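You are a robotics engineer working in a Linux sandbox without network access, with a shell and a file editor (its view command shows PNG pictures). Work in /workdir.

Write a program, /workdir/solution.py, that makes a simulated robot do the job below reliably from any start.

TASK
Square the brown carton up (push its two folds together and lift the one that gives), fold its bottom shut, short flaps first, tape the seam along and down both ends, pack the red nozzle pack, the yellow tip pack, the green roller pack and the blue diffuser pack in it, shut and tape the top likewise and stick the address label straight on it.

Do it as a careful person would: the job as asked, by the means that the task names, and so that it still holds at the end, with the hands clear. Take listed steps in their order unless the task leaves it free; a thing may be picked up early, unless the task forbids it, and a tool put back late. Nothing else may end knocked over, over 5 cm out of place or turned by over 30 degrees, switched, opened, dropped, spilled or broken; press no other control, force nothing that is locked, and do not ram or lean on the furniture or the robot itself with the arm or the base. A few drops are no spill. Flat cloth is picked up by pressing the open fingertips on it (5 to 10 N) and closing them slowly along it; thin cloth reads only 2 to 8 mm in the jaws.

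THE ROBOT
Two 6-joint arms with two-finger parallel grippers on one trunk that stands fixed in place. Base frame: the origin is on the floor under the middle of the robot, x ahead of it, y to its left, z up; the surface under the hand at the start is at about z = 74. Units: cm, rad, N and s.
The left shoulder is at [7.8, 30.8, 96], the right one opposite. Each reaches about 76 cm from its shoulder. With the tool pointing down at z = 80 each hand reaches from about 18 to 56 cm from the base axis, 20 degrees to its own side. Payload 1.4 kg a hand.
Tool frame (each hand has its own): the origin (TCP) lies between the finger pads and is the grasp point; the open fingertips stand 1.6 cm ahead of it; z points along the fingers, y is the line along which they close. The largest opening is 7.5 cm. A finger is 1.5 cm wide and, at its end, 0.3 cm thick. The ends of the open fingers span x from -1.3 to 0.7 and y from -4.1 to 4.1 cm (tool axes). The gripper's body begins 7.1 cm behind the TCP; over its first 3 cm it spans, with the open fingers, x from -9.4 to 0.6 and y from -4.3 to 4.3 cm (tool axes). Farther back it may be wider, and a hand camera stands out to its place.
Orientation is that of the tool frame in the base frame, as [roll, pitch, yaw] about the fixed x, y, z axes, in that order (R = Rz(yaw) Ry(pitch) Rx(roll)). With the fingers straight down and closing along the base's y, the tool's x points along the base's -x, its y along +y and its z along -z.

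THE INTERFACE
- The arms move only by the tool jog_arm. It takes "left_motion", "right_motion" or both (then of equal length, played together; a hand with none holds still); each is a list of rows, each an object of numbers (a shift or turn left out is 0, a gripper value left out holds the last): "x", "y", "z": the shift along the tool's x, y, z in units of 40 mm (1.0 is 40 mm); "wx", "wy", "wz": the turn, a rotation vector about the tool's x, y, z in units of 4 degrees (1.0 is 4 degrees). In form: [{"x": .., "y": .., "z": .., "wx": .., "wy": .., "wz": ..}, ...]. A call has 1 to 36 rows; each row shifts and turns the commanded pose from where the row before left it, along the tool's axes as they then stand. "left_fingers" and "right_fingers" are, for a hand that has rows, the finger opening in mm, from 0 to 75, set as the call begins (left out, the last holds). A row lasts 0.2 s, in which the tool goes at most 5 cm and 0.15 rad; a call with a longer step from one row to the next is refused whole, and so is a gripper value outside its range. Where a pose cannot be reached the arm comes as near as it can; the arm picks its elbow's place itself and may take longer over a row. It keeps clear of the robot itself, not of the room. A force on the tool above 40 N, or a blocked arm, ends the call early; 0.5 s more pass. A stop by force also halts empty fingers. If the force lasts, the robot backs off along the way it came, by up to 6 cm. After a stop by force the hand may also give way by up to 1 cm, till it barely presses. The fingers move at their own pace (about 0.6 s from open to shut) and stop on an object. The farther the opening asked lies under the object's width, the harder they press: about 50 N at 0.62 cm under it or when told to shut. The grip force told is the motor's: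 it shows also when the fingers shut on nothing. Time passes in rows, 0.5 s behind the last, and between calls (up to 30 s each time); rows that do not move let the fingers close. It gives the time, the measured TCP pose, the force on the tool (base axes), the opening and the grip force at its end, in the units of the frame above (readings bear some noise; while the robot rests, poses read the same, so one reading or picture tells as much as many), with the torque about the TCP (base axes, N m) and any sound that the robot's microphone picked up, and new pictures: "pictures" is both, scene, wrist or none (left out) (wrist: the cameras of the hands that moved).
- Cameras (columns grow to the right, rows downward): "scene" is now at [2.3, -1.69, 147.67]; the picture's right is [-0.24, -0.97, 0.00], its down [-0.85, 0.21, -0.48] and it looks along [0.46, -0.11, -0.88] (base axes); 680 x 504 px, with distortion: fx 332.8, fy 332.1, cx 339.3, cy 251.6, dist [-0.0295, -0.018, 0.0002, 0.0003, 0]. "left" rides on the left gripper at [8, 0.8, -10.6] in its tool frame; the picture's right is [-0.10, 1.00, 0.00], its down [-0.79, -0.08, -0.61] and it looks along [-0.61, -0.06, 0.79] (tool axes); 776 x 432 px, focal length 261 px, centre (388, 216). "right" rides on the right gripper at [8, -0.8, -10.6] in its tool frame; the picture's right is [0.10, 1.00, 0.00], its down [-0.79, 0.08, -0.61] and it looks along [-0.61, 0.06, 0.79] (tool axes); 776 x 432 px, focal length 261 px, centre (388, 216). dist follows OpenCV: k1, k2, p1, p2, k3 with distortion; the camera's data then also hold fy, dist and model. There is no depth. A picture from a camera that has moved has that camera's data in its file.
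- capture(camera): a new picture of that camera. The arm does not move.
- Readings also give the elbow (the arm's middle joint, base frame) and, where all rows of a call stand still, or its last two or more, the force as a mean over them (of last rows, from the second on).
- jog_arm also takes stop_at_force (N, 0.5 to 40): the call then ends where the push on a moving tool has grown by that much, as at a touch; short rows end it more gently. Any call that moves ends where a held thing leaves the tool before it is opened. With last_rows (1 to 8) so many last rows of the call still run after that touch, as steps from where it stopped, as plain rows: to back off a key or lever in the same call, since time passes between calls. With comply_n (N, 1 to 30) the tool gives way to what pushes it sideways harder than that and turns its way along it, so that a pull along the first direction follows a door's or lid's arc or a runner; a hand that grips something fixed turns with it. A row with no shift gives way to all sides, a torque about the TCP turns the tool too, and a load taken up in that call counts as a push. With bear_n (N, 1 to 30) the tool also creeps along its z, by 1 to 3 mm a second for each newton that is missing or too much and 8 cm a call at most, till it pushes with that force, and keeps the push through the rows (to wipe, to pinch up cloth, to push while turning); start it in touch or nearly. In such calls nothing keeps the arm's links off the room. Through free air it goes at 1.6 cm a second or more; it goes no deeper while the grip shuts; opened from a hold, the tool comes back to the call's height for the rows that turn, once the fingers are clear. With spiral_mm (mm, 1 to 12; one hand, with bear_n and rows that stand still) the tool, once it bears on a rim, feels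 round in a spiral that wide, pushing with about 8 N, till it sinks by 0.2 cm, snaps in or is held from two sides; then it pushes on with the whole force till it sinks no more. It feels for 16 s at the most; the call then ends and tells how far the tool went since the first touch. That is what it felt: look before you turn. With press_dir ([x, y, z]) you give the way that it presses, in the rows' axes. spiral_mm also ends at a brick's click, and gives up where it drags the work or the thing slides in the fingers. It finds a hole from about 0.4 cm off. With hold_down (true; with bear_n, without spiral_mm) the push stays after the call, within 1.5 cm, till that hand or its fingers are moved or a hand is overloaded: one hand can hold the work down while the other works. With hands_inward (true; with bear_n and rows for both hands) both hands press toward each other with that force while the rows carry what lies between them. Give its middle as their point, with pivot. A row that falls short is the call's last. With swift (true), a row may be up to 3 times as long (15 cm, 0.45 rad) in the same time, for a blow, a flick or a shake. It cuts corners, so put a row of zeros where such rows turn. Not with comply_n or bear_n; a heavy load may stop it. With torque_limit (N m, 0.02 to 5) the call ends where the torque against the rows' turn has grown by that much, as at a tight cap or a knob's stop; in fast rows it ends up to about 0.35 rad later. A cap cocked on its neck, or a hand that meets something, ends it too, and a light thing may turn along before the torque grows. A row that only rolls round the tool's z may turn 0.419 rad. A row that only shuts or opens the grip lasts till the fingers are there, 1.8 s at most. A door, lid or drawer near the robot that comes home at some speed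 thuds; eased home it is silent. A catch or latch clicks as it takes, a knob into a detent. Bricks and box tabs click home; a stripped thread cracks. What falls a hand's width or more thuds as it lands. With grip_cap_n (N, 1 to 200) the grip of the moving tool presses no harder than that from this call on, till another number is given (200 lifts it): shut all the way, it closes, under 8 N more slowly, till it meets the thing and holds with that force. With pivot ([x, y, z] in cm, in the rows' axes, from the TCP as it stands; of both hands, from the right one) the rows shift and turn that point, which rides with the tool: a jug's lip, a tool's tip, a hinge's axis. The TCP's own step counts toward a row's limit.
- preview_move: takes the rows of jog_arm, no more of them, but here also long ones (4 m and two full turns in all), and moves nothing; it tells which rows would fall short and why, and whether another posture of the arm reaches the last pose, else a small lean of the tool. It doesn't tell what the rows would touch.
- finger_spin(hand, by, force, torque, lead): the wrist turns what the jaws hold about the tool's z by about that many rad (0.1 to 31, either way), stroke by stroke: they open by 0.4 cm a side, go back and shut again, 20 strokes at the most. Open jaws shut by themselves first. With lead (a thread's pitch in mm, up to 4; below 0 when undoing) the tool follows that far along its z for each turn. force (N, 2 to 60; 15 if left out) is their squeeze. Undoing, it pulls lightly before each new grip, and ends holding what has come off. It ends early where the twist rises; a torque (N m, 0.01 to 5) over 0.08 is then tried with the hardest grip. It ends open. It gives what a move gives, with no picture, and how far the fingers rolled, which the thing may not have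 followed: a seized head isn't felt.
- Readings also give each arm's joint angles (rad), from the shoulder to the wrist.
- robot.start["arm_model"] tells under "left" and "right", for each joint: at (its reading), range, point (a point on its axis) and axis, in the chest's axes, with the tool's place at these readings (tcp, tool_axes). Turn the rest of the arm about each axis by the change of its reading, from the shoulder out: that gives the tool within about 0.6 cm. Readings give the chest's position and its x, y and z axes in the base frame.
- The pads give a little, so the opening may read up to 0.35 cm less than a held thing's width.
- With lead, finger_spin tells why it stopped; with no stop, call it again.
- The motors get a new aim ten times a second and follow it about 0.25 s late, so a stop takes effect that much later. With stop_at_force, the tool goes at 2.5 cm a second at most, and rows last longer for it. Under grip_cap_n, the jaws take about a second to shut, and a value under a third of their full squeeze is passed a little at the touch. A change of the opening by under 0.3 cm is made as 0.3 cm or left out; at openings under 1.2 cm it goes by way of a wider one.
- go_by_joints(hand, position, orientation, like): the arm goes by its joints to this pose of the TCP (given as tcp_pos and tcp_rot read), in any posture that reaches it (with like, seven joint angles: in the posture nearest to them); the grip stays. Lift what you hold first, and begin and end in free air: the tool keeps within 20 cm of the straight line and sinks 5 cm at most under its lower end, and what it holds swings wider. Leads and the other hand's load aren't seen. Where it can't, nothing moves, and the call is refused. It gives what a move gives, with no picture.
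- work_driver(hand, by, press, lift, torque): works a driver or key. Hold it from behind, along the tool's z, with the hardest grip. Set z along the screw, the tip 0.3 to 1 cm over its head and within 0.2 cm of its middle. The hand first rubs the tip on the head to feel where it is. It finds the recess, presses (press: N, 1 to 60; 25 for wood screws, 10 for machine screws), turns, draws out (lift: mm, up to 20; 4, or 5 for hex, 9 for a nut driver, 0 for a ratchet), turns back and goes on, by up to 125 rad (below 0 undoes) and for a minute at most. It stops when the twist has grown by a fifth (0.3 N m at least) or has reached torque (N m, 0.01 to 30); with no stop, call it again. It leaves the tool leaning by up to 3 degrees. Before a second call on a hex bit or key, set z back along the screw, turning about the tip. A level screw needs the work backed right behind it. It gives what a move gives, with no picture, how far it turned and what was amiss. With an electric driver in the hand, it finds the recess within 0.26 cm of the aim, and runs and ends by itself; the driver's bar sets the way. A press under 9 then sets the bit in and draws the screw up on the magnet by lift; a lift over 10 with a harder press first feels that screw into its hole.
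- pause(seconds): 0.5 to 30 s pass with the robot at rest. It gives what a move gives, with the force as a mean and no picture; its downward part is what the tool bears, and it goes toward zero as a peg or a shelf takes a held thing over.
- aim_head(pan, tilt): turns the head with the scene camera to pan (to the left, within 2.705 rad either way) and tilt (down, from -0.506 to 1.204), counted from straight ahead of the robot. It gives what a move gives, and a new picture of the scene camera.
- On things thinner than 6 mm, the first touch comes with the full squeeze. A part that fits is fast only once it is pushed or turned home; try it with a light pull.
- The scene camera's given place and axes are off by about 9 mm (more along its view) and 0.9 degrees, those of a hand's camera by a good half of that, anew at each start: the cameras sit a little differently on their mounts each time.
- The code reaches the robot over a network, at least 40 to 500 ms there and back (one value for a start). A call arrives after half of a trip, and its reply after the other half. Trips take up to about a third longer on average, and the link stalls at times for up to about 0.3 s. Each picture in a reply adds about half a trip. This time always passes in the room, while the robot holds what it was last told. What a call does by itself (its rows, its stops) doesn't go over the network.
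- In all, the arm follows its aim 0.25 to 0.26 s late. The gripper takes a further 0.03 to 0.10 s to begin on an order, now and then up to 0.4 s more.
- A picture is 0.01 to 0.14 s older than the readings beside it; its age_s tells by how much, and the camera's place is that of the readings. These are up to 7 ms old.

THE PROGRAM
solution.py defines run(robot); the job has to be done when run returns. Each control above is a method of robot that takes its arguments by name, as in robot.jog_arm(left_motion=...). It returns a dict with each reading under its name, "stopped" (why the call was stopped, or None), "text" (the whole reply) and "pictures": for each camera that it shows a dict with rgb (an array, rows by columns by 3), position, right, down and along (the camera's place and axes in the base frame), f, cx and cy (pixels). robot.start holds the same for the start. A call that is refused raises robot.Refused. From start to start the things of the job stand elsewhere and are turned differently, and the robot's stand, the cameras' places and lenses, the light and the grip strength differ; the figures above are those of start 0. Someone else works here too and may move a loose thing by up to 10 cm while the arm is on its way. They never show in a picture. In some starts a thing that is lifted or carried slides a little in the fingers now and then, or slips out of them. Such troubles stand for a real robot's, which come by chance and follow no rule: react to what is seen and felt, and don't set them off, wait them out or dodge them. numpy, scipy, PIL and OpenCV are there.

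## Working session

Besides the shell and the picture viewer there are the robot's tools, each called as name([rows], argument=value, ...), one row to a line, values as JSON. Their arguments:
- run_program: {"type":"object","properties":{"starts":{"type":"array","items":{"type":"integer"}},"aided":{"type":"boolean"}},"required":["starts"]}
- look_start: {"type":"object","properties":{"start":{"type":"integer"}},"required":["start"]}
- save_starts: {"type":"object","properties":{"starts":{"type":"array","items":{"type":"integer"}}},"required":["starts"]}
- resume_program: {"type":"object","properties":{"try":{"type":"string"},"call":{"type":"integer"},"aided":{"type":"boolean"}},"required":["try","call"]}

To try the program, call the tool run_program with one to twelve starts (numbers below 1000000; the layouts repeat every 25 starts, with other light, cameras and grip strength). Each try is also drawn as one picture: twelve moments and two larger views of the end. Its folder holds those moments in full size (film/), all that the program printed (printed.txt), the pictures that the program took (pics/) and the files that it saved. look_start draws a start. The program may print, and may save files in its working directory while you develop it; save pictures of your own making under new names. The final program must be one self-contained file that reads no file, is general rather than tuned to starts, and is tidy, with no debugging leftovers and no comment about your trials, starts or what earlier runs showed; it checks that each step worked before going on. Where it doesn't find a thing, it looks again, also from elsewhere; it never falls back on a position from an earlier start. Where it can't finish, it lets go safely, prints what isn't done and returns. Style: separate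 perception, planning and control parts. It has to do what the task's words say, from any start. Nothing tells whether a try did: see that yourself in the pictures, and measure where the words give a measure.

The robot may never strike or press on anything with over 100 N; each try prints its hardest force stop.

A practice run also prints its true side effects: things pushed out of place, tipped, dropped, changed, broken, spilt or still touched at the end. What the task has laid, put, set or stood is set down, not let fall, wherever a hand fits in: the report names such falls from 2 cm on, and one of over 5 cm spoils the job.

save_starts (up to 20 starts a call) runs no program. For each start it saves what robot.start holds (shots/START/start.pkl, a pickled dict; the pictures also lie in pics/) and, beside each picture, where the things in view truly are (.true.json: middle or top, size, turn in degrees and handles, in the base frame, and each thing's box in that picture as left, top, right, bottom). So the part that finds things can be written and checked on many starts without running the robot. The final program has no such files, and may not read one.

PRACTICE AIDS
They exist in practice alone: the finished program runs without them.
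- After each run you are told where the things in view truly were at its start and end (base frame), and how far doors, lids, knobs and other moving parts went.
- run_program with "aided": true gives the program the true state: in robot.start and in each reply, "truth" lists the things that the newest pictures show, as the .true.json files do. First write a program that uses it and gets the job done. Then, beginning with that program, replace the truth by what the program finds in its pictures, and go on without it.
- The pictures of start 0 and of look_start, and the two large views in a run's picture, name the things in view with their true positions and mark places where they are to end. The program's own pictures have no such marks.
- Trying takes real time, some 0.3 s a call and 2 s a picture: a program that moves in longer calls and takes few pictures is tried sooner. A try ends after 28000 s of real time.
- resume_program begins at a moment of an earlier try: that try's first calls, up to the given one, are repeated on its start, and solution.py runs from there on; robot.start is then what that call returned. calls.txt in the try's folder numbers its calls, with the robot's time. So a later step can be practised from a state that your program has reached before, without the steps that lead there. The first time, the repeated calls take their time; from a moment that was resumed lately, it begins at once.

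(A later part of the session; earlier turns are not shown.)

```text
truly, at the end (base frame, cm): red nozzle pack middle [39.5, -24.5, 76.1], turned -61.0 degrees; yellow tip pack middle [49.4, -28.5, 76.1], turned -58.0 degrees; green roller pack middle [42.8, -31.2, 76.3], turned 29.0 degrees; blue diffuser pack middle [45.8, -21.5, 76.0], turned -61.0 degrees; address label middle [41.9, -23.7, 84.5], turned -151.0 degrees; brown carton back wall middle [35.4, -27.6, 79.2], turned to 90.5 degrees (shut 90.0, open 0.0); brown carton back top flap middle [38.8, -25.7, 84.3], turned to 90.1 degrees (shut 90.0, open 0.0); brown carton right top flap middle [45.7, -30.3, 83.9], turned to 90.0 degrees (shut 90.0, open 0.0); brown carton right wall middle [47.6, -33.6, 79.2], turned to 89.5 degrees (shut 90.0, open 0.0); brown carton back bottom flap middle [38.8, -25.7, 74.2], turned to 90.0 degrees (shut 90.0, open 0.0); brown carton right bottom flap middle [45.7, -30.3, 74.5], turned to 89.7 degrees (shut 90.0, open 0.0); brown carton left top flap middle [38.6, -17.3, 83.5], turned to 96.8 degrees (shut 90.0, open 0.0); brown carton front top flap middle [45.5, -21.9, 84.3], turned to 90.3 degrees (shut 90.0, open 0.0); brown carton left wall middle [36.7, -14.0, 79.2], turned to 89.5 degrees (shut 90.0, open 0.0)
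truly, parts that move: brown carton left bottom flap turns from 90 (shut) to 0 (open) degrees: 0 at the start, 0 to 161 on the way, 89.7 at the end; brown carton front bottom flap turns from 90 (shut) to 0 (open) degrees: 0 at the start, 0 to 90.8 on the way, 90 at the end; brown carton left wall turns from 90 (shut) to 0 (open) degrees: 2 at the start, 2 to 135 on the way, 89.5 at the end; brown carton left top flap turns from 90 (shut) to 0 (open) degrees: 0 at the start, -1.1 to 159.5 on the way, 96.8 at the end; brown carton back bottom flap turns from 90 (shut) to 0 (open) degrees: 0 at the start, -15.4 to 90.9 on the way, 90 at the end; brown carton front top flap turns from 90 (shut) to 0 (open) degrees: 0 at the start, -11.9 to 90.5 on the way, 90.3 at the end; brown carton back wall turns from 90 (shut) to 0 (open) degrees: 178 at the start, 45 to 178 on the way, 90.5 at the end; brown carton back top flap turns from 90 (shut) to 0 (open) degrees: 0 at the start, -21.8 to 90.4 on the way, 90.1 at the end
The carton is packed, taped and labelled.

start 304: the program ran to its end; ended at 1176 s after 418 calls; force stops 0; side effects: none; picture: runs/121_start304/film.png
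truly, at the start (base frame, cm): brown carton middle [41.4, -6.8, 74.2], turned -93.0 degrees; red nozzle pack middle [61.3, -0.6, 75.5], turned 33.0 degrees; brown carton inside top [36.9, -6.6, 81.8], turned -93.0 degrees; yellow tip pack middle [41.9, 13.9, 75.4], turned -52.0 degrees; green roller pack middle [30.9, 11.7, 75.6], turned 7.0 degrees; blue diffuser pack middle [47.0, 24.9, 75.5], turned -159.0 degrees; address label middle [59.0, 13.0, 81.5], turned -90.0 degrees; brown carton left bottom flap middle [33.1, -2.9, 74.8], turned to 0.0 degrees (shut 90.0, open 0.0); brown carton front bottom flap middle [32.5, -6.4, 74.2], turned to 0.0 degrees (shut 90.0, open 0.0); brown carton back bottom flap middle [31.8, -21.4, 75.1], turned to 0.0 degrees (shut 90.0, open 0.0); brown carton left wall middle [41.6, -3.3, 74.8], turned to 2.0 degrees (shut 90.0, open 0.0); brown carton back wall middle [40.7, -21.8, 75.1], turned to 178.0 degrees (shut 90.0, open 0.0); brown carton left top flap middle [50.0, -3.7, 74.8], turned to 0.0 degrees (shut 90.0, open 0.0); brown carton front top flap middle [50.3, -7.2, 74.2], turned to 0.0 degrees (shut 90.0, open 0.0); brown carton back top flap middle [49.6, -22.2, 75.1], turned to 0.0 degrees (shut 90.0, open 0.0)
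truly, at the end (base frame, cm): brown carton middle [42.6, -8.2, 79.2], turned -31.0 degrees; red nozzle pack middle [37.0, -17.1, 76.0], turned -29.0 degrees; yellow tip pack middle [47.4, -15.3, 76.1], turned 149.0 degrees; blue diffuser pack middle [40.8, -11.2, 76.0], turned 150.0 degrees; address label middle [59.0, 13.0, 81.5], turned -90.0 degrees; brown carton back top flap middle [36.6, -18.9, 86.6], turned to 52.6 degrees (shut 90.0, open 0.0); brown carton back wall middle [35.0, -21.5, 79.2], turned to 91.7 degrees (shut 90.0, open 0.0); brown carton right top flap middle [45.1, -18.8, 84.0], turned to 88.4 degrees (shut 90.0, open 0.0); brown carton left top flap middle [32.5, -10.9, 83.4], turned to 97.2 degrees (shut 90.0, open 0.0); brown carton right wall middle [48.4, -20.7, 79.2], turned to 88.3 degrees (shut 90.0, open 0.0)
truly, parts that move: brown carton left bottom flap turns from 90 (shut) to 0 (open) degrees: 0 at the start, 0 to 161.7 on the way, 89.7 at the end; brown carton front bottom flap turns from 90 (shut) to 0 (open) degrees: 0 at the start, -0.9 to 90.5 on the way, 90 at the end; brown carton back bottom flap turns from 90 (shut) to 0 (open) degrees: 0 at the start, -23.5 to 90.6 on the way, 90 at the end; brown carton left wall turns from 90 (shut) to 0 (open) degrees: 2 at the start, 2 to 135 on the way, 88.3 at the end; brown carton back wall turns from 90 (shut) to 0 (open) degrees: 178 at the start, 45 to 178 on the way, 91.7 at the end; brown carton left top flap turns from 90 (shut) to 0 (open) degrees: 0 at the start, 0 to 159.8 on the way, 97.2 at the end; brown carton front top flap turns from 90 (shut) to 0 (open) degrees: 0 at the start, -13 to 90.4 on the way, 52.6 at the end; brown carton back top flap turns from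 90 (shut) to 0 (open) degrees: 0 at the start, -20.9 to 90.3 on the way, 52.6 at the end
Stopped because the tape gun is out of reach. Not done: taping its top, putting the tape gun back, sticking the label on.

start 305: the program ran to its end; ended at 1219 s after 512 calls; force stops 0; side effects: none; picture: runs/121_start305/film.png
truly, at the start (base frame, cm): brown carton middle [43.0, -13.4, 74.2], turned -96.0 degrees; red nozzle pack middle [39.0, 21.1, 75.5], turned -96.0 degrees; brown carton inside top [38.5, -13.0, 81.8], turned -96.0 degrees; yellow tip pack middle [34.0, 10.4, 75.4], turned -117.0 degrees; green roller pack middle [51.1, 8.7, 75.6], turned 92.0 degrees; blue diffuser pack middle [47.7, 25.8, 75.5], turned -115.0 degrees; address label middle [67.2, 13.6, 81.5], turned -99.0 degrees; brown carton left bottom flap middle [34.9, -9.1, 74.8], turned to 0.0 degrees (shut 90.0, open 0.0); brown carton front bottom flap middle [34.1, -12.5, 74.2], turned to 0.0 degrees (shut 90.0, open 0.0); brown carton left wall middle [43.3, -9.9, 74.8], turned to 2.0 degrees (shut 90.0, open 0.0); brown carton back bottom flap middle [32.7, -27.5, 75.1], turned to 0.0 degrees (shut 90.0, open 0.0); brown carton left top flap middle [51.8, -10.7, 74.8], turned to 0.0 degrees (shut 90.0, open 0.0); brown carton back wall middle [41.5, -28.3, 75.1], turned to 178.0 degrees (shut 90.0, open 0.0); brown carton front top flap middle [51.8, -14.3, 74.2], turned to 0.0 degrees (shut 90.0, open 0.0); brown carton back top flap middle [50.4, -29.2, 75.1], turned to 0.0 degrees (shut 90.0, open 0.0); label feeder middle [69.8, 13.2, 77.7], turned -99.0 degrees
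truly, at the end (base frame, cm): brown carton middle [48.1, -11.8, 79.2], turned -89.0 degrees; red nozzle pack middle [37.5, -11.8, 76.0], turned -87.0 degrees; yellow tip pack middle [44.8, -19.3, 76.1], turned 92.0 degrees; green roller pack middle [37.7, -19.2, 76.3], turned 2.0 degrees; blue diffuser pack middle [44.6, -11.7, 76.0], turned 92.0 degrees; address label middle [40.5, -12.5, 84.5], turned -179.0 degrees; brown carton right wall middle [40.5, -23.3, 79.2], turned to 88.3 degrees (shut 90.0, open 0.0); brown carton right top flap middle [40.4, -19.5, 83.9], turned to 90.0 degrees (shut 90.0, open 0.0); brown carton back top flap middle [36.5, -12.3, 84.3], turned to 90.1 degrees (shut 90.0, open 0.0); brown carton right bottom flap middle [40.4, -19.5, 74.5], turned to 89.7 degrees (shut 90.0, open 0.0); brown carton back wall middle [32.7, -12.4, 79.2], turned to 91.7 degrees (shut 90.0, open 0.0); red tape gun middle [56.2, -43.2, 76.9], turned 13.0 degrees
truly, parts that move: brown carton left bottom flap turns from 90 (shut) to 0 (open) degrees: 0 at the start, 0 to 162.2 on the way, 89.7 at the end; brown carton front bottom flap turns from 90 (shut) to 0 (open) degrees: 0 at the start, -0.6 to 90.5 on the way, 90 at the end; brown carton left wall turns from 90 (shut) to 0 (open) degrees: 2 at the start, 2 to 135 on the way, 88.3 at the end; brown carton back bottom flap turns from 90 (shut) to 0 (open) degrees: 0 at the start, -10.4 to 90.7 on the way, 90 at the end; brown carton left top flap turns from 90 (shut) to 0 (open) degrees: 0 at the start, 0 to 159.2 on the way, 96.6 at the end; brown carton back wall turns from 90 (shut) to 0 (open) degrees: 178 at the start, 45 to 178 on the way, 91.7 at the end; brown carton front top flap turns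 from 90 (shut) to 0 (open) degrees: 0 at the start, -12.9 to 90.4 on the way, 90.3 at the end; brown carton back top flap turns from 90 (shut) to 0 (open) degrees: 0 at the start, -24.1 to 90.4 on the way, 90.1 at the end
The carton is packed, taped and labelled.

start 306: the program ran to its end; ended at 1341 s after 544 calls; force stops 0; side effects: none; picture: runs/121_start306/film.png
truly, at the start (base frame, cm): brown carton middle [44.1, -27.9, 74.2], turned -75.0 degrees; red nozzle pack middle [40.5, -5.5, 75.5], turned -46.0 degrees; brown carton inside top [39.8, -29.1, 81.8], turned -75.0 degrees; yellow tip pack middle [48.8, 20.5, 75.4], turned -120.0 degrees; green roller pack middle [51.9, -3.3, 75.6], turned -78.0 degrees; blue diffuser pack middle [58.0, 7.0, 75.5], turned -93.0 degrees; address label middle [70.0, 1.4, 81.5], turned -124.0 degrees; brown carton left bottom flap middle [35.0, -26.7, 74.8], turned to 0.0 degrees (shut 90.0, open 0.0); brown carton front bottom flap middle [35.5, -30.2, 74.2], turned to 0.0 degrees (shut 90.0, open 0.0); brown carton left wall middle [43.2, -24.5, 74.8], turned to 2.0 degrees (shut 90.0, open 0.0); brown carton back bottom flap middle [39.4, -44.7, 75.1], turned to 0.0 degrees (shut 90.0, open 0.0); brown carton left top flap middle [51.4, -22.3, 74.8], turned to 0.0 degrees (shut 90.0, open 0.0); brown carton front top flap middle [52.7, -25.6, 74.2], turned to 0.0 degrees (shut 90.0, open 0.0); brown carton back wall middle [47.9, -42.4, 75.1], turned to 178.0 degrees (shut 90.0, open 0.0); brown carton back top flap middle [56.5, -40.1, 75.1], turned to 0.0 degrees (shut 90.0, open 0.0)
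truly, at the end (base frame, cm): brown carton middle [49.2, -12.6, 79.2], turned -93.0 degrees; red nozzle pack middle [38.9, -12.0, 76.2], turned 89.0 degrees; yellow tip pack middle [45.3, -19.8, 76.1], turned 87.0 degrees; green roller pack middle [38.3, -18.9, 76.3], turned 177.0 degrees; blue diffuser pack middle [45.7, -12.5, 76.0], turned -89.0 degrees; address label middle [41.3, -12.6, 84.5], turned 178.0 degrees; brown carton right wall middle [40.9, -23.6, 79.2], turned to 88.3 degrees (shut 90.0, open 0.0); brown carton right top flap middle [41.0, -19.8, 83.9], turned to 90.0 degrees (shut 90.0, open 0.0); brown carton right bottom flap middle [41.0, -19.8, 74.5], turned to 89.7 degrees (shut 90.0, open 0.0); brown carton back top flap middle [37.6, -12.4, 84.3], turned to 90.1 degrees (shut 90.0, open 0.0); brown carton back wall middle [33.8, -12.2, 79.2], turned to 91.7 degrees (shut 90.0, open 0.0)
truly, parts that move: brown carton left bottom flap turns from 90 (shut) to 0 (open) degrees: 0 at the start, 0 to 161.3 on the way, 89.7 at the end; brown carton front bottom flap turns from 90 (shut) to 0 (open) degrees: 0 at the start, -0.8 to 90.5 on the way, 90 at the end; brown carton left wall turns from 90 (shut) to 0 (open) degrees: 2 at the start, 2 to 135 on the way, 88.3 at the end; brown carton back bottom flap turns from 90 (shut) to 0 (open) degrees: 0 at the start, -14.9 to 90.7 on the way, 90 at the end; brown carton left top flap turns from 90 (shut) to 0 (open) degrees: 0 at the start, 0 to 158.2 on the way, 95.8 at the end; brown carton front top flap turns from 90 (shut) to 0 (open) degrees: 0 at the start, -14.2 to 90.4 on the way, 90.3 at the end; brown carton back wall turns from 90 (shut) to 0 (open) degrees: 178 at the start, 45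 to 178 on the way, 91.7 at the end; brown carton back top flap turns from 90 (shut) to 0 (open) degrees: 0 at the start, -21.5 to 90.3 on the way, 90.1 at the end
The carton is packed, taped and labelled.

start 307: the program ran to its end; ended at 890 s after 414 calls; force stops 0; side effects: none; picture: runs/121_start307/film.png
truly, at the start (base frame, cm): brown carton middle [47.1, -26.2, 74.2], turned -11.0 degrees; red nozzle pack middle [39.2, -2.4, 75.5], turned -101.0 degrees; brown carton inside top [46.3, -30.6, 81.8], turned -11.0 degrees; yellow tip pack middle [36.7, 19.0, 75.4], turned 133.0 degrees; green roller pack middle [51.5, 20.7, 75.6], turned 102.0 degrees; blue diffuser pack middle [46.3, 9.3, 75.5], turned 16.0 degrees; address label middle [61.9, 1.8, 81.5], turned -108.0 degrees; brown carton left wall middle [43.6, -25.6, 74.8], turned to 2.0 degrees (shut 90.0, open 0.0); brown carton left top flap middle [45.2, -17.2, 74.8], turned to 0.0 degrees (shut 90.0, open 0.0); brown carton left bottom flap middle [42.1, -33.9, 74.8], turned to 0.0 degrees (shut 90.0, open 0.0); brown carton front top flap middle [48.7, -17.5, 74.2], turned to 0.0 degrees (shut 90.0, open 0.0); brown carton front bottom flap middle [45.5, -35.0, 74.2], turned to 0.0 degrees (shut 90.0, open 0.0); brown carton back wall middle [61.8, -29.0, 75.1], turned to 178.0 degrees (shut 90.0, open 0.0); brown carton back top flap middle [63.5, -20.2, 75.1], turned to 0.0 degrees (shut 90.0, open 0.0); brown carton back bottom flap middle [60.2, -37.7, 75.1], turned to 0.0 degrees (shut 90.0, open 0.0); brown carton right top flap middle [66.8, -21.3, 74.4], turned to -0.0 degrees (shut 90.0, open 0.0)
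truly, at the end (base frame, cm): brown carton middle [39.7, -10.4, 86.6], turned -38.0 degrees; red nozzle pack middle [64.3, 17.4, 75.5], turned 0.0 degrees; brown carton inside top [44.4, -4.3, 91.1], turned -38.0 degrees; yellow tip pack middle [41.2, 27.7, 75.4], turned 90.0 degrees; green roller pack middle [51.5, 20.7, 75.6], turned 102.0 degrees; blue diffuser pack middle [58.3, 27.8, 75.5], turned -44.0 degrees; address label middle [60.4, 1.4, 81.5], turned -103.0 degrees; red tape gun middle [48.4, -66.4, 76.9], turned 15.0 degrees
truly, parts that move: brown carton left wall turns from 90 (shut) to 0 (open) degrees: 2 at the start, 2 to 135 on the way, 87.4 at the end; brown carton left top flap turns from 90 (shut) to 0 (open) degrees: 0 at the start, 0 to 4.5 on the way, 1 at the end; brown carton left bottom flap turns from 90 (shut) to 0 (open) degrees: 0 at the start, 0 to 161.3 on the way, 97.2 at the end; brown carton front top flap turns from 90 (shut) to 0 (open) degrees: 0 at the start, -0.2 to 12.8 on the way, -0.2 at the end; brown carton front bottom flap turns from 90 (shut) to 0 (open) degrees: 0 at the start, 0 to 65.7 on the way, 33.5 at the end; brown carton back wall turns from 90 (shut) to 0 (open) degrees: 178 at the start, 45 to 178 on the way, 92.6 at the end; brown carton back top flap turns from 90 (shut) to 0 (open) degrees: 0 at the start, -5.6 to 5.8 on the way, 0.3 at the end; brown carton back bottom flap turns from 90 (shut) to 0 (open) degrees: 0 at the start, -16.3 to 90.6 on the way, 52.7 at the end
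Stopped because the long flaps are not held down. Not done: taping its bottom, laying it over, standing it upright, packing the red pack, packing the yellow pack, packing the green pack, packing the blue pack, folding its top shut, taping its top, putting the tape gun back, sticking the label on.

start 308: the program ran to its end; ended at 408 s after 170 calls; force stops 0; side effects: none; picture: runs/121_start308/film.png
truly, at the start (base frame, cm): brown carton middle [54.3, -21.0, 74.2], turned -104.0 degrees; red nozzle pack middle [50.5, 2.1, 75.5], turned 72.0 degrees; brown carton inside top [50.0, -19.9, 81.8], turned -104.0 degrees; yellow tip pack middle [41.5, 15.3, 75.4], turned 116.0 degrees; green roller pack middle [66.7, 19.4, 75.6], turned 170.0 degrees; blue diffuser pack middle [40.7, 4.6, 75.5], turned -149.0 degrees; address label middle [70.0, -2.4, 81.5], turned -72.0 degrees; brown carton front bottom flap middle [45.7, -18.8, 74.2], turned to 0.0 degrees (shut 90.0, open 0.0); brown carton back bottom flap middle [42.0, -33.3, 75.1], turned to 0.0 degrees (shut 90.0, open 0.0); brown carton left bottom flap middle [47.0, -15.5, 74.8], turned to 0.0 degrees (shut 90.0, open 0.0); brown carton back wall middle [50.6, -35.5, 75.1], turned to 178.0 degrees (shut 90.0, open 0.0); brown carton left wall middle [55.2, -17.6, 74.8], turned to 2.0 degrees (shut 90.0, open 0.0); brown carton front top flap middle [62.9, -23.2, 74.2], turned to 0.0 degrees (shut 90.0, open 0.0); brown carton left top flap middle [63.4, -19.7, 74.8], turned to 0.0 degrees (shut 90.0, open 0.0); brown carton back top flap middle [59.2, -37.7, 75.1], turned to 0.0 degrees (shut 90.0, open 0.0)
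truly, at the end (base frame, cm): brown carton middle [44.2, -8.6, 74.2], turned -95.0 degrees; red nozzle pack middle [51.0, 24.7, 75.5], turned -179.0 degrees; brown carton inside top [39.8, -8.2, 81.8], turned -95.0 degrees; yellow tip pack middle [41.4, 32.9, 75.4], turned 90.0 degrees; green roller pack middle [66.7, 19.4, 75.6], turned 170.0 degrees; blue diffuser pack middle [51.3, 34.8, 75.5], turned 180.0 degrees; address label middle [70.0, -2.4, 81.5], turned -72.0 degrees; brown carton right bottom flap middle [34.0, -26.2, 74.4], turned to -0.1 degrees (shut 90.0, open 0.0); brown carton back bottom flap middle [34.0, -22.7, 75.1], turned to 0.5 degrees (shut 90.0, open 0.0); brown carton right wall middle [42.5, -27.0, 74.4], turned to 2.0 degrees (shut 90.0, open 0.0); brown carton back wall middle [42.8, -23.5, 75.1], turned to 178.0 degrees (shut 90.0, open 0.0); red tape gun middle [52.8, -58.6, 76.9], turned 11.0 degrees; brown carton right top flap middle [51.0, -27.8, 74.4], turned to -0.1 degrees (shut 90.0, open 0.0)
truly, parts that move: brown carton front bottom flap turns from 90 (shut) to 0 (open) degrees: 0 at the start, 0 to 0.1 on the way, 0 at the end; brown carton back bottom flap turns from 90 (shut) to 0 (open) degrees: 0 at the start, 0 to 0.6 on the way, 0.5 at the end; brown carton left bottom flap turns from 90 (shut) to 0 (open) degrees: 0 at the start, 0 to 0.3 on the way, 0.3 at the end; brown carton back wall turns from 90 (shut) to 0 (open) degrees: 178 at the start, 177.9 to 178 on the way, 178 at the end; brown carton left wall turns from 90 (shut) to 0 (open) degrees: 2 at the start, 2 to 2.1 on the way, 2 at the end; brown carton front top flap turns from 90 (shut) to 0 (open) degrees: 0 at the start, 0 to 0 on the way,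 0 at the end; brown carton left top flap turns from 90 (shut) to 0 (open) degrees: 0 at the start, 0 to 0.3 on the way, 0.3 at the end; brown carton back top flap turns from 90 (shut) to 0 (open) degrees: 0 at the start, 0 to 0.5 on the way, 0.5 at the end
Stopped because the fold does not give. Not done: squaring the carton up, standing it bottom up, folding its bottom shut, taping its bottom, laying it over, standing it upright, packing the red pack, packing the yellow pack, packing the green pack, packing the blue pack, folding its top shut, taping its top, putting the tape gun back, sticking the label on.

start 309: the program ran to its end; ended at 1307 s after 587 calls; force stops 1, the hardest at 40 N; side effects: none; picture: runs/121_start309/film.png
truly, at the start (base frame, cm): brown carton middle [49.3, -23.9, 74.2], turned -88.0 degrees; red nozzle pack middle [42.9, -2.6, 75.5], turned 29.0 degrees; brown carton inside top [44.8, -24.0, 81.8], turned -88.0 degrees; yellow tip pack middle [59.0, -1.7, 75.4], turned -5.0 degrees; green roller pack middle [70.2, -3.0, 75.6], turned 174.0 degrees; blue diffuser pack middle [42.8, 22.8, 75.5], turned 62.0 degrees; address label middle [58.0, 14.9, 81.5], turned -103.0 degrees; brown carton front bottom flap middle [40.4, -24.2, 74.2], turned to 0.0 degrees (shut 90.0, open 0.0); brown carton left bottom flap middle [40.7, -20.6, 74.8], turned to 0.0 degrees (shut 90.0, open 0.0); brown carton back bottom flap middle [40.8, -39.1, 75.1], turned to 0.0 degrees (shut 90.0, open 0.0); brown carton left wall middle [49.2, -20.4, 74.8], turned to 2.0 degrees (shut 90.0, open 0.0); brown carton back wall middle [49.7, -38.9, 75.1], turned to 178.0 degrees (shut 90.0, open 0.0); brown carton left top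 flap middle [57.7, -20.1, 74.8], turned to 0.0 degrees (shut 90.0, open 0.0); brown carton front top flap middle [58.1, -23.6, 74.2], turned to 0.0 degrees (shut 90.0, open 0.0); brown carton back top flap middle [58.6, -38.6, 75.1], turned to 0.0 degrees (shut 90.0, open 0.0)
truly, at the end (base frame, cm): red nozzle pack middle [38.4, -14.1, 76.1], turned -93.0 degrees; yellow tip pack middle [44.7, -22.6, 76.1], turned -92.0 degrees; green roller pack middle [37.8, -21.8, 76.3], turned 178.0 degrees; blue diffuser pack middle [45.2, -15.0, 76.0], turned -90.0 degrees; address label middle [40.9, -15.3, 84.5], turned 178.0 degrees; brown carton right wall middle [40.5, -26.4, 79.2], turned to 88.3 degrees (shut 90.0, open 0.0); brown carton right top flap middle [40.5, -22.6, 83.9], turned to 90.0 degrees (shut 90.0, open 0.0); brown carton back top flap middle [37.1, -15.2, 84.3], turned to 90.3 degrees (shut 90.0, open 0.0); brown carton right bottom flap middle [40.5, -22.6, 74.5], turned to 89.7 degrees (shut 90.0, open 0.0); brown carton back wall middle [33.3, -15.1, 79.2], turned to 91.7 degrees (shut 90.0, open 0.0); brown carton front top flap middle [44.9, -15.2, 84.3], turned to 90.2 degrees (shut 90.0, open 0.0)
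truly, parts that move: brown carton front bottom flap turns from 90 (shut) to 0 (open) degrees: 0 at the start, 0 to 90.5 on the way, 90 at the end; brown carton left bottom flap turns from 90 (shut) to 0 (open) degrees: 0 at the start, 0 to 161.4 on the way, 89.7 at the end; brown carton back bottom flap turns from 90 (shut) to 0 (open) degrees: 0 at the start, -16.1 to 90.7 on the way, 90 at the end; brown carton left wall turns from 90 (shut) to 0 (open) degrees: 2 at the start, 2 to 135 on the way, 88.3 at the end; brown carton back wall turns from 90 (shut) to 0 (open) degrees: 178 at the start, 45 to 178 on the way, 91.7 at the end; brown carton left top flap turns from 90 (shut) to 0 (open) degrees: 0 at the start, 0 to 159.5 on the way, 96.8 at the end; brown carton front top flap turns from 90 (shut) to 0 (open) degrees: 0 at the start, -13.1 to 90.4 on the way, 90.2 at the end; brown carton back top flap turns from 90 (shut) to 0 (open) degrees: 0 at the start, -27.5 to 90.3 on the way, 90.3 at the end
The carton is packed, taped and labelled.

start 310: the program ran to its end; ended at 1129 s after 474 calls; force stops 0; side effects: none; picture: runs/121_start310/film.png
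truly, at the start (base frame, cm): brown carton middle [49.0, -13.0, 74.2], turned -83.0 degrees; red nozzle pack middle [39.2, 16.5, 75.5], turned 61.0 degrees; brown carton inside top [44.5, -13.5, 81.8], turned -83.0 degrees; yellow tip pack middle [34.4, 29.3, 75.4], turned 170.0 degrees; green roller pack middle [53.3, 5.9, 75.6], turned 50.0 degrees; blue diffuser pack middle [38.6, 7.0, 75.5], turned -172.0 degrees; address label middle [52.8, 19.5, 81.5], turned -79.0 degrees; brown carton left bottom flap middle [40.1, -10.5, 74.8], turned to 0.0 degrees (shut 90.0, open 0.0); brown carton front bottom flap middle [40.2, -14.1, 74.2], turned to 0.0 degrees (shut 90.0, open 0.0); brown carton left wall middle [48.5, -9.5, 74.8], turned to 2.0 degrees (shut 90.0, open 0.0); brown carton back bottom flap middle [42.0, -28.9, 75.1], turned to 0.0 degrees (shut 90.0, open 0.0); label feeder middle [55.4, 20.0, 77.7], turned -79.0 degrees; brown carton left top flap middle [57.0, -8.4, 74.8], turned to 0.0 degrees (shut 90.0, open 0.0); brown carton back wall middle [50.8, -27.8, 75.1], turned to 178.0 degrees (shut 90.0, open 0.0); brown carton front top flap middle [57.8, -11.9, 74.2], turned to 0.0 degrees (shut 90.0, open 0.0); brown carton back top flap middle [59.6, -26.7, 75.1], turned to 0.0 degrees (shut 90.0, open 0.0)
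truly, at the end (base frame, cm): brown carton middle [45.5, -6.1, 79.2], turned -30.0 degrees; red nozzle pack middle [40.1, -14.7, 76.0], turned -29.0 degrees; yellow tip pack middle [50.2, -13.1, 76.1], turned 154.0 degrees; green roller pack middle [45.6, -18.5, 76.3], turned -30.0 degrees; address label middle [42.2, -12.7, 84.5], turned -120.0 degrees; red tape gun middle [43.6, -51.6, 76.9], turned 15.0 degrees; brown carton back wall middle [38.1, -19.6, 79.2], turned to 90.9 degrees (shut 90.0, open 0.0); brown carton back top flap middle [40.0, -16.3, 84.3], turned to 90.2 degrees (shut 90.0, open 0.0)
truly, parts that move: brown carton left bottom flap turns from 90 (shut) to 0 (open) degrees: 0 at the start, 0 to 161.8 on the way, 89.7 at the end; brown carton front bottom flap turns from 90 (shut) to 0 (open) degrees: 0 at the start, 0 to 90.8 on the way, 90 at the end; brown carton left wall turns from 90 (shut) to 0 (open) degrees: 2 at the start, 2 to 135 on the way, 89.1 at the end; brown carton back bottom flap turns from 90 (shut) to 0 (open) degrees: 0 at the start, -23 to 90.8 on the way, 90 at the end; brown carton left top flap turns from 90 (shut) to 0 (open) degrees: 0 at the start, -1.4 to 159.9 on the way, 97.2 at the end; brown carton back wall turns from 90 (shut) to 0 (open) degrees: 178 at the start, 45 to 178 on the way, 90.9 at the end; brown carton front top flap turns from 90 (shut) to 0 (open) degrees: 0 at the start, -19.9 to 90.3 on the way, 90.3 at the end; brown carton back top flap turns from 90 (shut) to 0 (open) degrees: 0 at the start, -22.2 to 90.4 on the way, 90.2 at the end
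The carton is packed, taped and labelled.

start 311: the program ran to its end; ended at 1313 s after 550 calls; force stops 1, the hardest at 40 N; side effects: none; picture: runs/121_start311/film.png
truly, at the start (base frame, cm): brown carton middle [46.6, -24.1, 74.2], turned 1.0 degrees; red nozzle pack middle [29.6, -8.3, 75.5], turned 49.0 degrees; brown carton inside top [46.7, -28.6, 81.8], turned 1.0 degrees; yellow tip pack middle [50.6, 9.3, 75.4], turned -176.0 degrees; green roller pack middle [32.6, 3.7, 75.6], turned -80.0 degrees; blue diffuser pack middle [41.4, 6.5, 75.5], turned -45.0 degrees; address label middle [60.4, -2.0, 81.5], turned -111.0 degrees; brown carton left wall middle [43.1, -24.1, 74.8], turned to 2.0 degrees (shut 90.0, open 0.0); brown carton left top flap middle [43.1, -15.7, 74.8], turned to 0.0 degrees (shut 90.0, open 0.0); brown carton front top flap middle [46.6, -15.2, 74.2], turned to 0.0 degrees (shut 90.0, open 0.0); brown carton left bottom flap middle [43.2, -32.6, 74.8], turned to 0.0 degrees (shut 90.0, open 0.0); brown carton front bottom flap middle [46.7, -33.0, 74.2], turned to 0.0 degrees (shut 90.0, open 0.0); brown carton back wall middle [61.6, -24.0, 75.1], turned to 178.0 degrees (shut 90.0, open 0.0); brown carton back top flap middle [61.6, -15.1, 75.1], turned to 0.0 degrees (shut 90.0, open 0.0); brown carton back bottom flap middle [61.7, -32.9, 75.1], turned to 0.0 degrees (shut 90.0, open 0.0); brown carton right top flap middle [65.1, -15.4, 74.4], turned to -0.0 degrees (shut 90.0, open 0.0)
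truly, at the end (base frame, cm): brown carton middle [45.4, -4.0, 79.2], turned -33.0 degrees; red nozzle pack middle [39.7, -12.5, 76.0], turned 146.0 degrees; yellow tip pack middle [49.6, -11.2, 76.1], turned 147.0 degrees; green roller pack middle [45.5, -16.9, 76.3], turned 147.0 degrees; blue diffuser pack middle [43.6, -7.1, 76.0], turned -32.0 degrees; address label middle [40.9, -10.9, 84.5], turned -125.0 degrees; brown carton back wall middle [37.5, -17.2, 79.2], turned to 91.7 degrees (shut 90.0, open 0.0); red tape gun middle [54.7, -57.8, 76.9], turned 28.0 degrees; brown carton back top flap middle [39.6, -14.0, 84.3], turned to 90.2 degrees (shut 90.0, open 0.0)
truly, parts that move: brown carton left wall turns from 90 (shut) to 0 (open) degrees: 2 at the start, 2 to 135 on the way, 88.3 at the end; brown carton left top flap turns from 90 (shut) to 0 (open) degrees: 0 at the start, 0 to 159.8 on the way, 97 at the end; brown carton front top flap turns from 90 (shut) to 0 (open) degrees: 0 at the start, -12.1 to 90.4 on the way, 90.3 at the end; brown carton left bottom flap turns from 90 (shut) to 0 (open) degrees: 0 at the start, 0 to 160.6 on the way, 89.7 at the end; brown carton front bottom flap turns from 90 (shut) to 0 (open) degrees: 0 at the start, 0 to 90.5 on the way, 90 at the end; brown carton back wall turns from 90 (shut) to 0 (open) degrees: 178 at the start, 45 to 178 on the way, 91.7 at the end; brown carton back top flap turns from 90 (shut) to 0 (open) degrees: 0 at the start, -21.5 to 90.4 on the way, 90.2 at the end; brown carton back bottom flap turns from 90 (shut) to 0 (open) degrees: 0 at the start, -23 to 90.6 on the way, 90 at the end
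The carton is packed, taped and labelled.
```

```bash
cd /workdir; ls runs/121_start301 runs/121_start301/pics; ls runs/121_start308/pics | wc -l; ls runs/121_start308; head -5 runs/121_start308/calls.txt; grep -n "def find_gun" -A22 src/b_perception.py; grep -n "def trusted" -A4 src/b_perception.py; sed -n 150,189p src/d_control.py; sed -n 1,110p src/b_perception.py
```

```text
runs/121_start301:
calls.txt
film
film.png
pics
printed.txt
solution.py

runs/121_start301/pics:
000_left.json
000_left.png
000_right.json
000_right.png
000_scene.json
000_scene.png
002_scene.json
002_scene.png
003_scene.json
003_scene.png
004_scene.json
004_scene.png
005_scene.json
005_scene.png
006_scene.json
006_scene.png
007_scene.json
007_scene.png
008_scene.json
008_scene.png
009_scene.json
009_scene.png
010_scene.json
010_scene.png
124
calls.txt
film
film.png
pics
printed.txt
solution.py
1 5.1 s jog_arm
2 7.0 s aim_head
3 9.2 s aim_head
4 11.5 s aim_head
5 13.8 s aim_head
379:def find_gun(view, table):
380-    middles = [p for p in view.patches(filled_in(view.coloured("tape") > 0.5), TABLE + GUN_HEIGHT, 60, 250) if within(table, p)]
381-    return search(view, view.evidence("gun"), gun_shape, middles[:3], range(-180, 180, 8))
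382-
383-
384-def label_evidence(view):
385-    bright = cv2.morphologyEx(np.clip((view.tones[2] + 0.4) / 0.6, 0, 1), cv2.MORPH_CLOSE, np.ones((5, 5)))
386-    return 2 * bright.astype(np.float32) - 1
387-
388-
389-def find_label(view, table):
390-    """The label: a white patch with the dark feeder around it."""
391-    white = cv2.morphologyEx((view.coloured("white") > 0.5).astype(np.uint8), cv2.MORPH_CLOSE, np.ones((5, 5)))
392-    middles = [p for p in view.patches(white, TABLE + FEEDER_HEIGHT, 50, 130) if within(table, p)]
393-    return search(view, label_evidence(view), label_shape, middles[:4], range(-80, 81, 10))
394-
395-
396-# A state of the carton: its shape, the expected further values of that shape, the block that it takes at a frame, and a
397-# height at which its ends are firm enough to be squeezed.
398-Form = namedtuple("Form", "shape more solid firm others standing", defaults=[8.8, (), False])
399-FLAT = Form(flat_shape, (), flat_block)
400-LYING = Form(lying_shape, (), lambda frame: block_on(frame, (BOTTOM_UP, 2 * HALF_LENGTH, 2 * HALF_WIDTH)))
401-
420:def trusted(fit):
421-    return fit.misfit < 0.14 and fit.seen > 0.45
422-
423-
424-def find_carton(view, table, form, near):
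class Eyes:
    """Takes pictures and finds the things in them."""

    HEAD_POSES = ((0.0, 1.0), (-0.45, 0.95), (0.35, 1.0))

    def __init__(self, robot, arms):
        self.robot, self.arms = robot, arms
        self.mounts, self.head = dict.fromkeys(("scene", *SIDES), np.zeros(6)), None

    def picture(self, head):
        if head == self.head:
            return self.robot.capture(camera="scene")["pictures"]["scene"]
        self.head = head
        return self.robot.aim_head(pan=head[0], tilt=head[1])["pictures"]["scene"]

    def calibrate(self):
        heads = ((-0.75, 1.1), (0.0, 1.2), (0.75, 1.1), (0.0, 0.65), self.HEAD_POSES[0])
        self.mounts["scene"] = calibrate_head([self.picture(head) for head in heads][::-1])

    def scene(self, head=HEAD_POSES[0]):
        hiding = [arm_balls(side, self.arms.pose(side), hand_balls(side, round(self.arms.opening(side), 1))) for side in SIDES]
        return View(self.picture(head), self.mounts["scene"], np.vstack(hiding))

    def shot(self, side):
        """A hand's pose as read, and the picture of its camera."""
        return self.arms.reading(side), self.robot.capture(camera=side)["pictures"][side]

    def hand(self, side):
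        read, picture = self.shot(side)
        return hand_view(picture, read, as_true(side, read), self.mounts[side])

    def find(self, finders):
        """The fits of those things that are found, each by its finder; for what is missed the head looks again, turned."""
        found = {}
        for head in self.HEAD_POSES:
            if len(found) < len(finders):
                view = self.scene(head)
                fits = {name: finder(view) for name, finder in finders.items() if name not in found}
                found.update({name: fit.values for name, fit in fits.items() if trusted(fit)})
        return found


# =====================================================================================================================
# Perception: colours as compared with the bare table, and known shapes fitted to their outlines.
# =====================================================================================================================

Fit = namedtuple("Fit", "values misfit seen")
NO_FIT = Fit(None, 1.0, 0.0)

# For each colour: the range of its hue and the strength from which a pixel counts as of that colour.
COLOURS = {"card": (-76, -36, 0.21), "red": (-30, 15, 0.4), "yellow": (-100, -71, 0.35), "green": (-170, -120, 0.3),
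           "blue": (100, 155, 0.28), "gun": (-72, 15, 0.36), "tape": (-72, -40, 0.6)}
TOP_VIEW = np.stack(np.meshgrid(np.arange(15.0, 100.0, 0.2), np.arange(-90.0, 70.0, 0.2), indexing="ij"), axis=-1)


class View:
    """A picture with the camera that took it. Balls that cover the robot mark where things may be hidden."""

    def __init__(self, picture, mount=np.zeros(6), hiding=()):
        axes = Rotation.from_matrix(np.column_stack([picture["right"], picture["down"], picture["along"]])).as_matrix()
        self.rgb = np.asarray(picture["rgb"])
        self.position = np.array(picture["position"], float) + axes @ mount[:3]
        self.R = axes @ turned_by(mount[3:])
        self.K = np.array([[picture["f"], 0, picture["cx"]], [0, picture.get("fy", picture["f"]), picture["cy"]], [0, 0, 1.0]])
        self.distortion = np.array(picture.get("dist", np.zeros(5)), float)
        self.hidden = np.zeros(self.rgb.shape[:2], np.uint8)
        for ball in hiding:
            depth = (ball[:3] - self.position) @ self.R[:, 2]
            if depth > 3.0:
                radius = self.K[0, 0] * (ball[3] + 1.5) * norm(ball[:3] - self.position) / depth ** 2
                cv2.circle(self.hidden, tuple(np.clip(self.project(ball[:3]), -9999, 9999).astype(int).tolist()), int(radius), 1, -1)

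    def project(self, points):
        local = (np.asarray(points, float) - self.position) @ self.R
        x, y = (local[..., k] / np.maximum(local[..., 2], 0.1) for k in (0, 1))
        k1, k2, p1, p2, k3 = self.distortion
        r2 = np.minimum(x * x + y * y, 2.5)
        gain = 1 + r2 * (k1 + r2 * (k2 + r2 * k3))
        bent = np.stack([x * gain + 2 * p1 * x * y + p2 * (r2 + 2 * x * x), y * gain + 2 * p2 * x * y + p1 * (r2 + 2 * y * y)], -1)
        return bent * np.diag(self.K)[:2] + self.K[:2, 2]

    def rays(self, pixels):
        pixels = np.asarray(pixels, float)
        flat = cv2.undistortPoints(pixels.reshape(-1, 1, 2), self.K, self.distortion).reshape(-1, 2)
        return (np.column_stack([flat, np.ones(len(flat))]) @ self.R.T).reshape(pixels.shape[:-1] + (3,))

    def at_height(self, pixels, z):
        rays = self.rays(pixels)
        return self.position + rays * ((z - self.position[2]) / np.minimum(rays[..., 2], -1e-3))[..., None]

    def sample(self, image, points):
        """An image's values where these points are seen; zero outside the picture."""
        pixels = self.project(points).astype(np.float32).reshape(-1, points.shape[-2], 2)
        values = cv2.remap(image.astype(np.float32), pixels[..., 0], pixels[..., 1], cv2.INTER_LINEAR)
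        return values.reshape(points.shape[:-1] + image.shape[2:])

    def from_above(self, image, z):
        return self.sample(image, np.dstack([TOP_VIEW, np.full(TOP_VIEW.shape[:2], z)]))

    def tones(self):
        """Hue, strength of colour and lightness of every pixel, as compared with the bare table."""
        logs = np.log(cv2.GaussianBlur(self.rgb.astype(np.float32), (0, 0), 0.6) + 4.0)
        rows, columns = np.mgrid[0:logs.shape[0]:6, 0:logs.shape[1]:6]
        x, y, _ = self.at_height(np.dstack([columns, rows]), TABLE).transpose(2, 0, 1)
        near = logs[rows, columns]
        grey = np.ptp(near, axis=2) < 0.3
        table = near[grey & (x > 35) & (x < 78) & (y > -55) & (y < 45)]
        table = table if len(table) > 100 else near[grey]
        table = table[table[:, 1] > np.percentile(table[:, 1], 75) - 0.45]
        red, green, blue = (logs - np.median(table, axis=0)).transpose(2, 0, 1)
        return np.degrees(np.arctan2(blue - green, red - green)), np.hypot(blue - green, red - green), green

    def coloured(self, colour):
        """How surely (0 to 1) each pixel is of a colour."""
        hue, strength, light = self.tones
        if colour == "white":
            return np.clip((light - 0.1) / 0.2, 0, 1) * (strength < 0.35)
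        low, high, least = COLOURS[colour]
        return np.clip((strength / least - 0.6) / 0.8, 0, 1) * ((hue > low) & (hue < high) & (light > -1.8))

    def evidence(self, *colours):
        """For each pixel: up to 1 where it has one of the colours, down to -1 where it shows something else."""
        evidence = 2 * np.max([self.coloured(colour) for colour in colours], axis=0) - 1
        return np.where(self.hidden, np.maximum(evidence, 0), evidence).astype(np.float32)

    def patches(self, mask, z, least, most):
        """Middles of the patches of a mask that cover between least and most square cm at a height, largest first."""
        count, names, stats, middles = cv2.connectedComponentsWithStats(mask.astype(np.uint8))
        found = []
        for k in range(1, count):
            p, right, below = self.at_height(middles[k] + vec(0, 0, 1, 0, 0, 1).reshape(3, 2), z)
            area = stats[k, cv2.CC_STAT_AREA] * norm(np.cross(right - p, below - p))
            if least < area < most:
                found.append((area, p))
        return [p for _, p in sorted(found, key=lambda patch: -patch[0])]


def fit_outline(view, evidence, shape, guesses, steps, margin=4.0):
    """Fits the values of a shape (values -> convex sets of points) so that its outline holds most of the evidence."""
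    steps = np.asarray(steps, float)
    points = np.vstack([part for guess in guesses for part in shape(guess)])
    pixels = view.project(points)
    border = margin * view.K[0, 0] / norm(points.mean(axis=0) - view.position)
    low = np.maximum(pixels.min(axis=0) - border, 0).astype(int)
    high = np.minimum(pixels.max(axis=0) + border, evidence.shape[::-1]).astype(int)
    if (high - low).min() < 8:
        return Fit(np.array(guesses[0], float), 1.0, 0.0)
    zoom = 360.0 / (high - low).max()
    field = cv2.resize(evidence[low[1]:high[1], low[0]:high[0]], None, fx=zoom, fy=zoom, interpolation=cv2.INTER_LINEAR)
```

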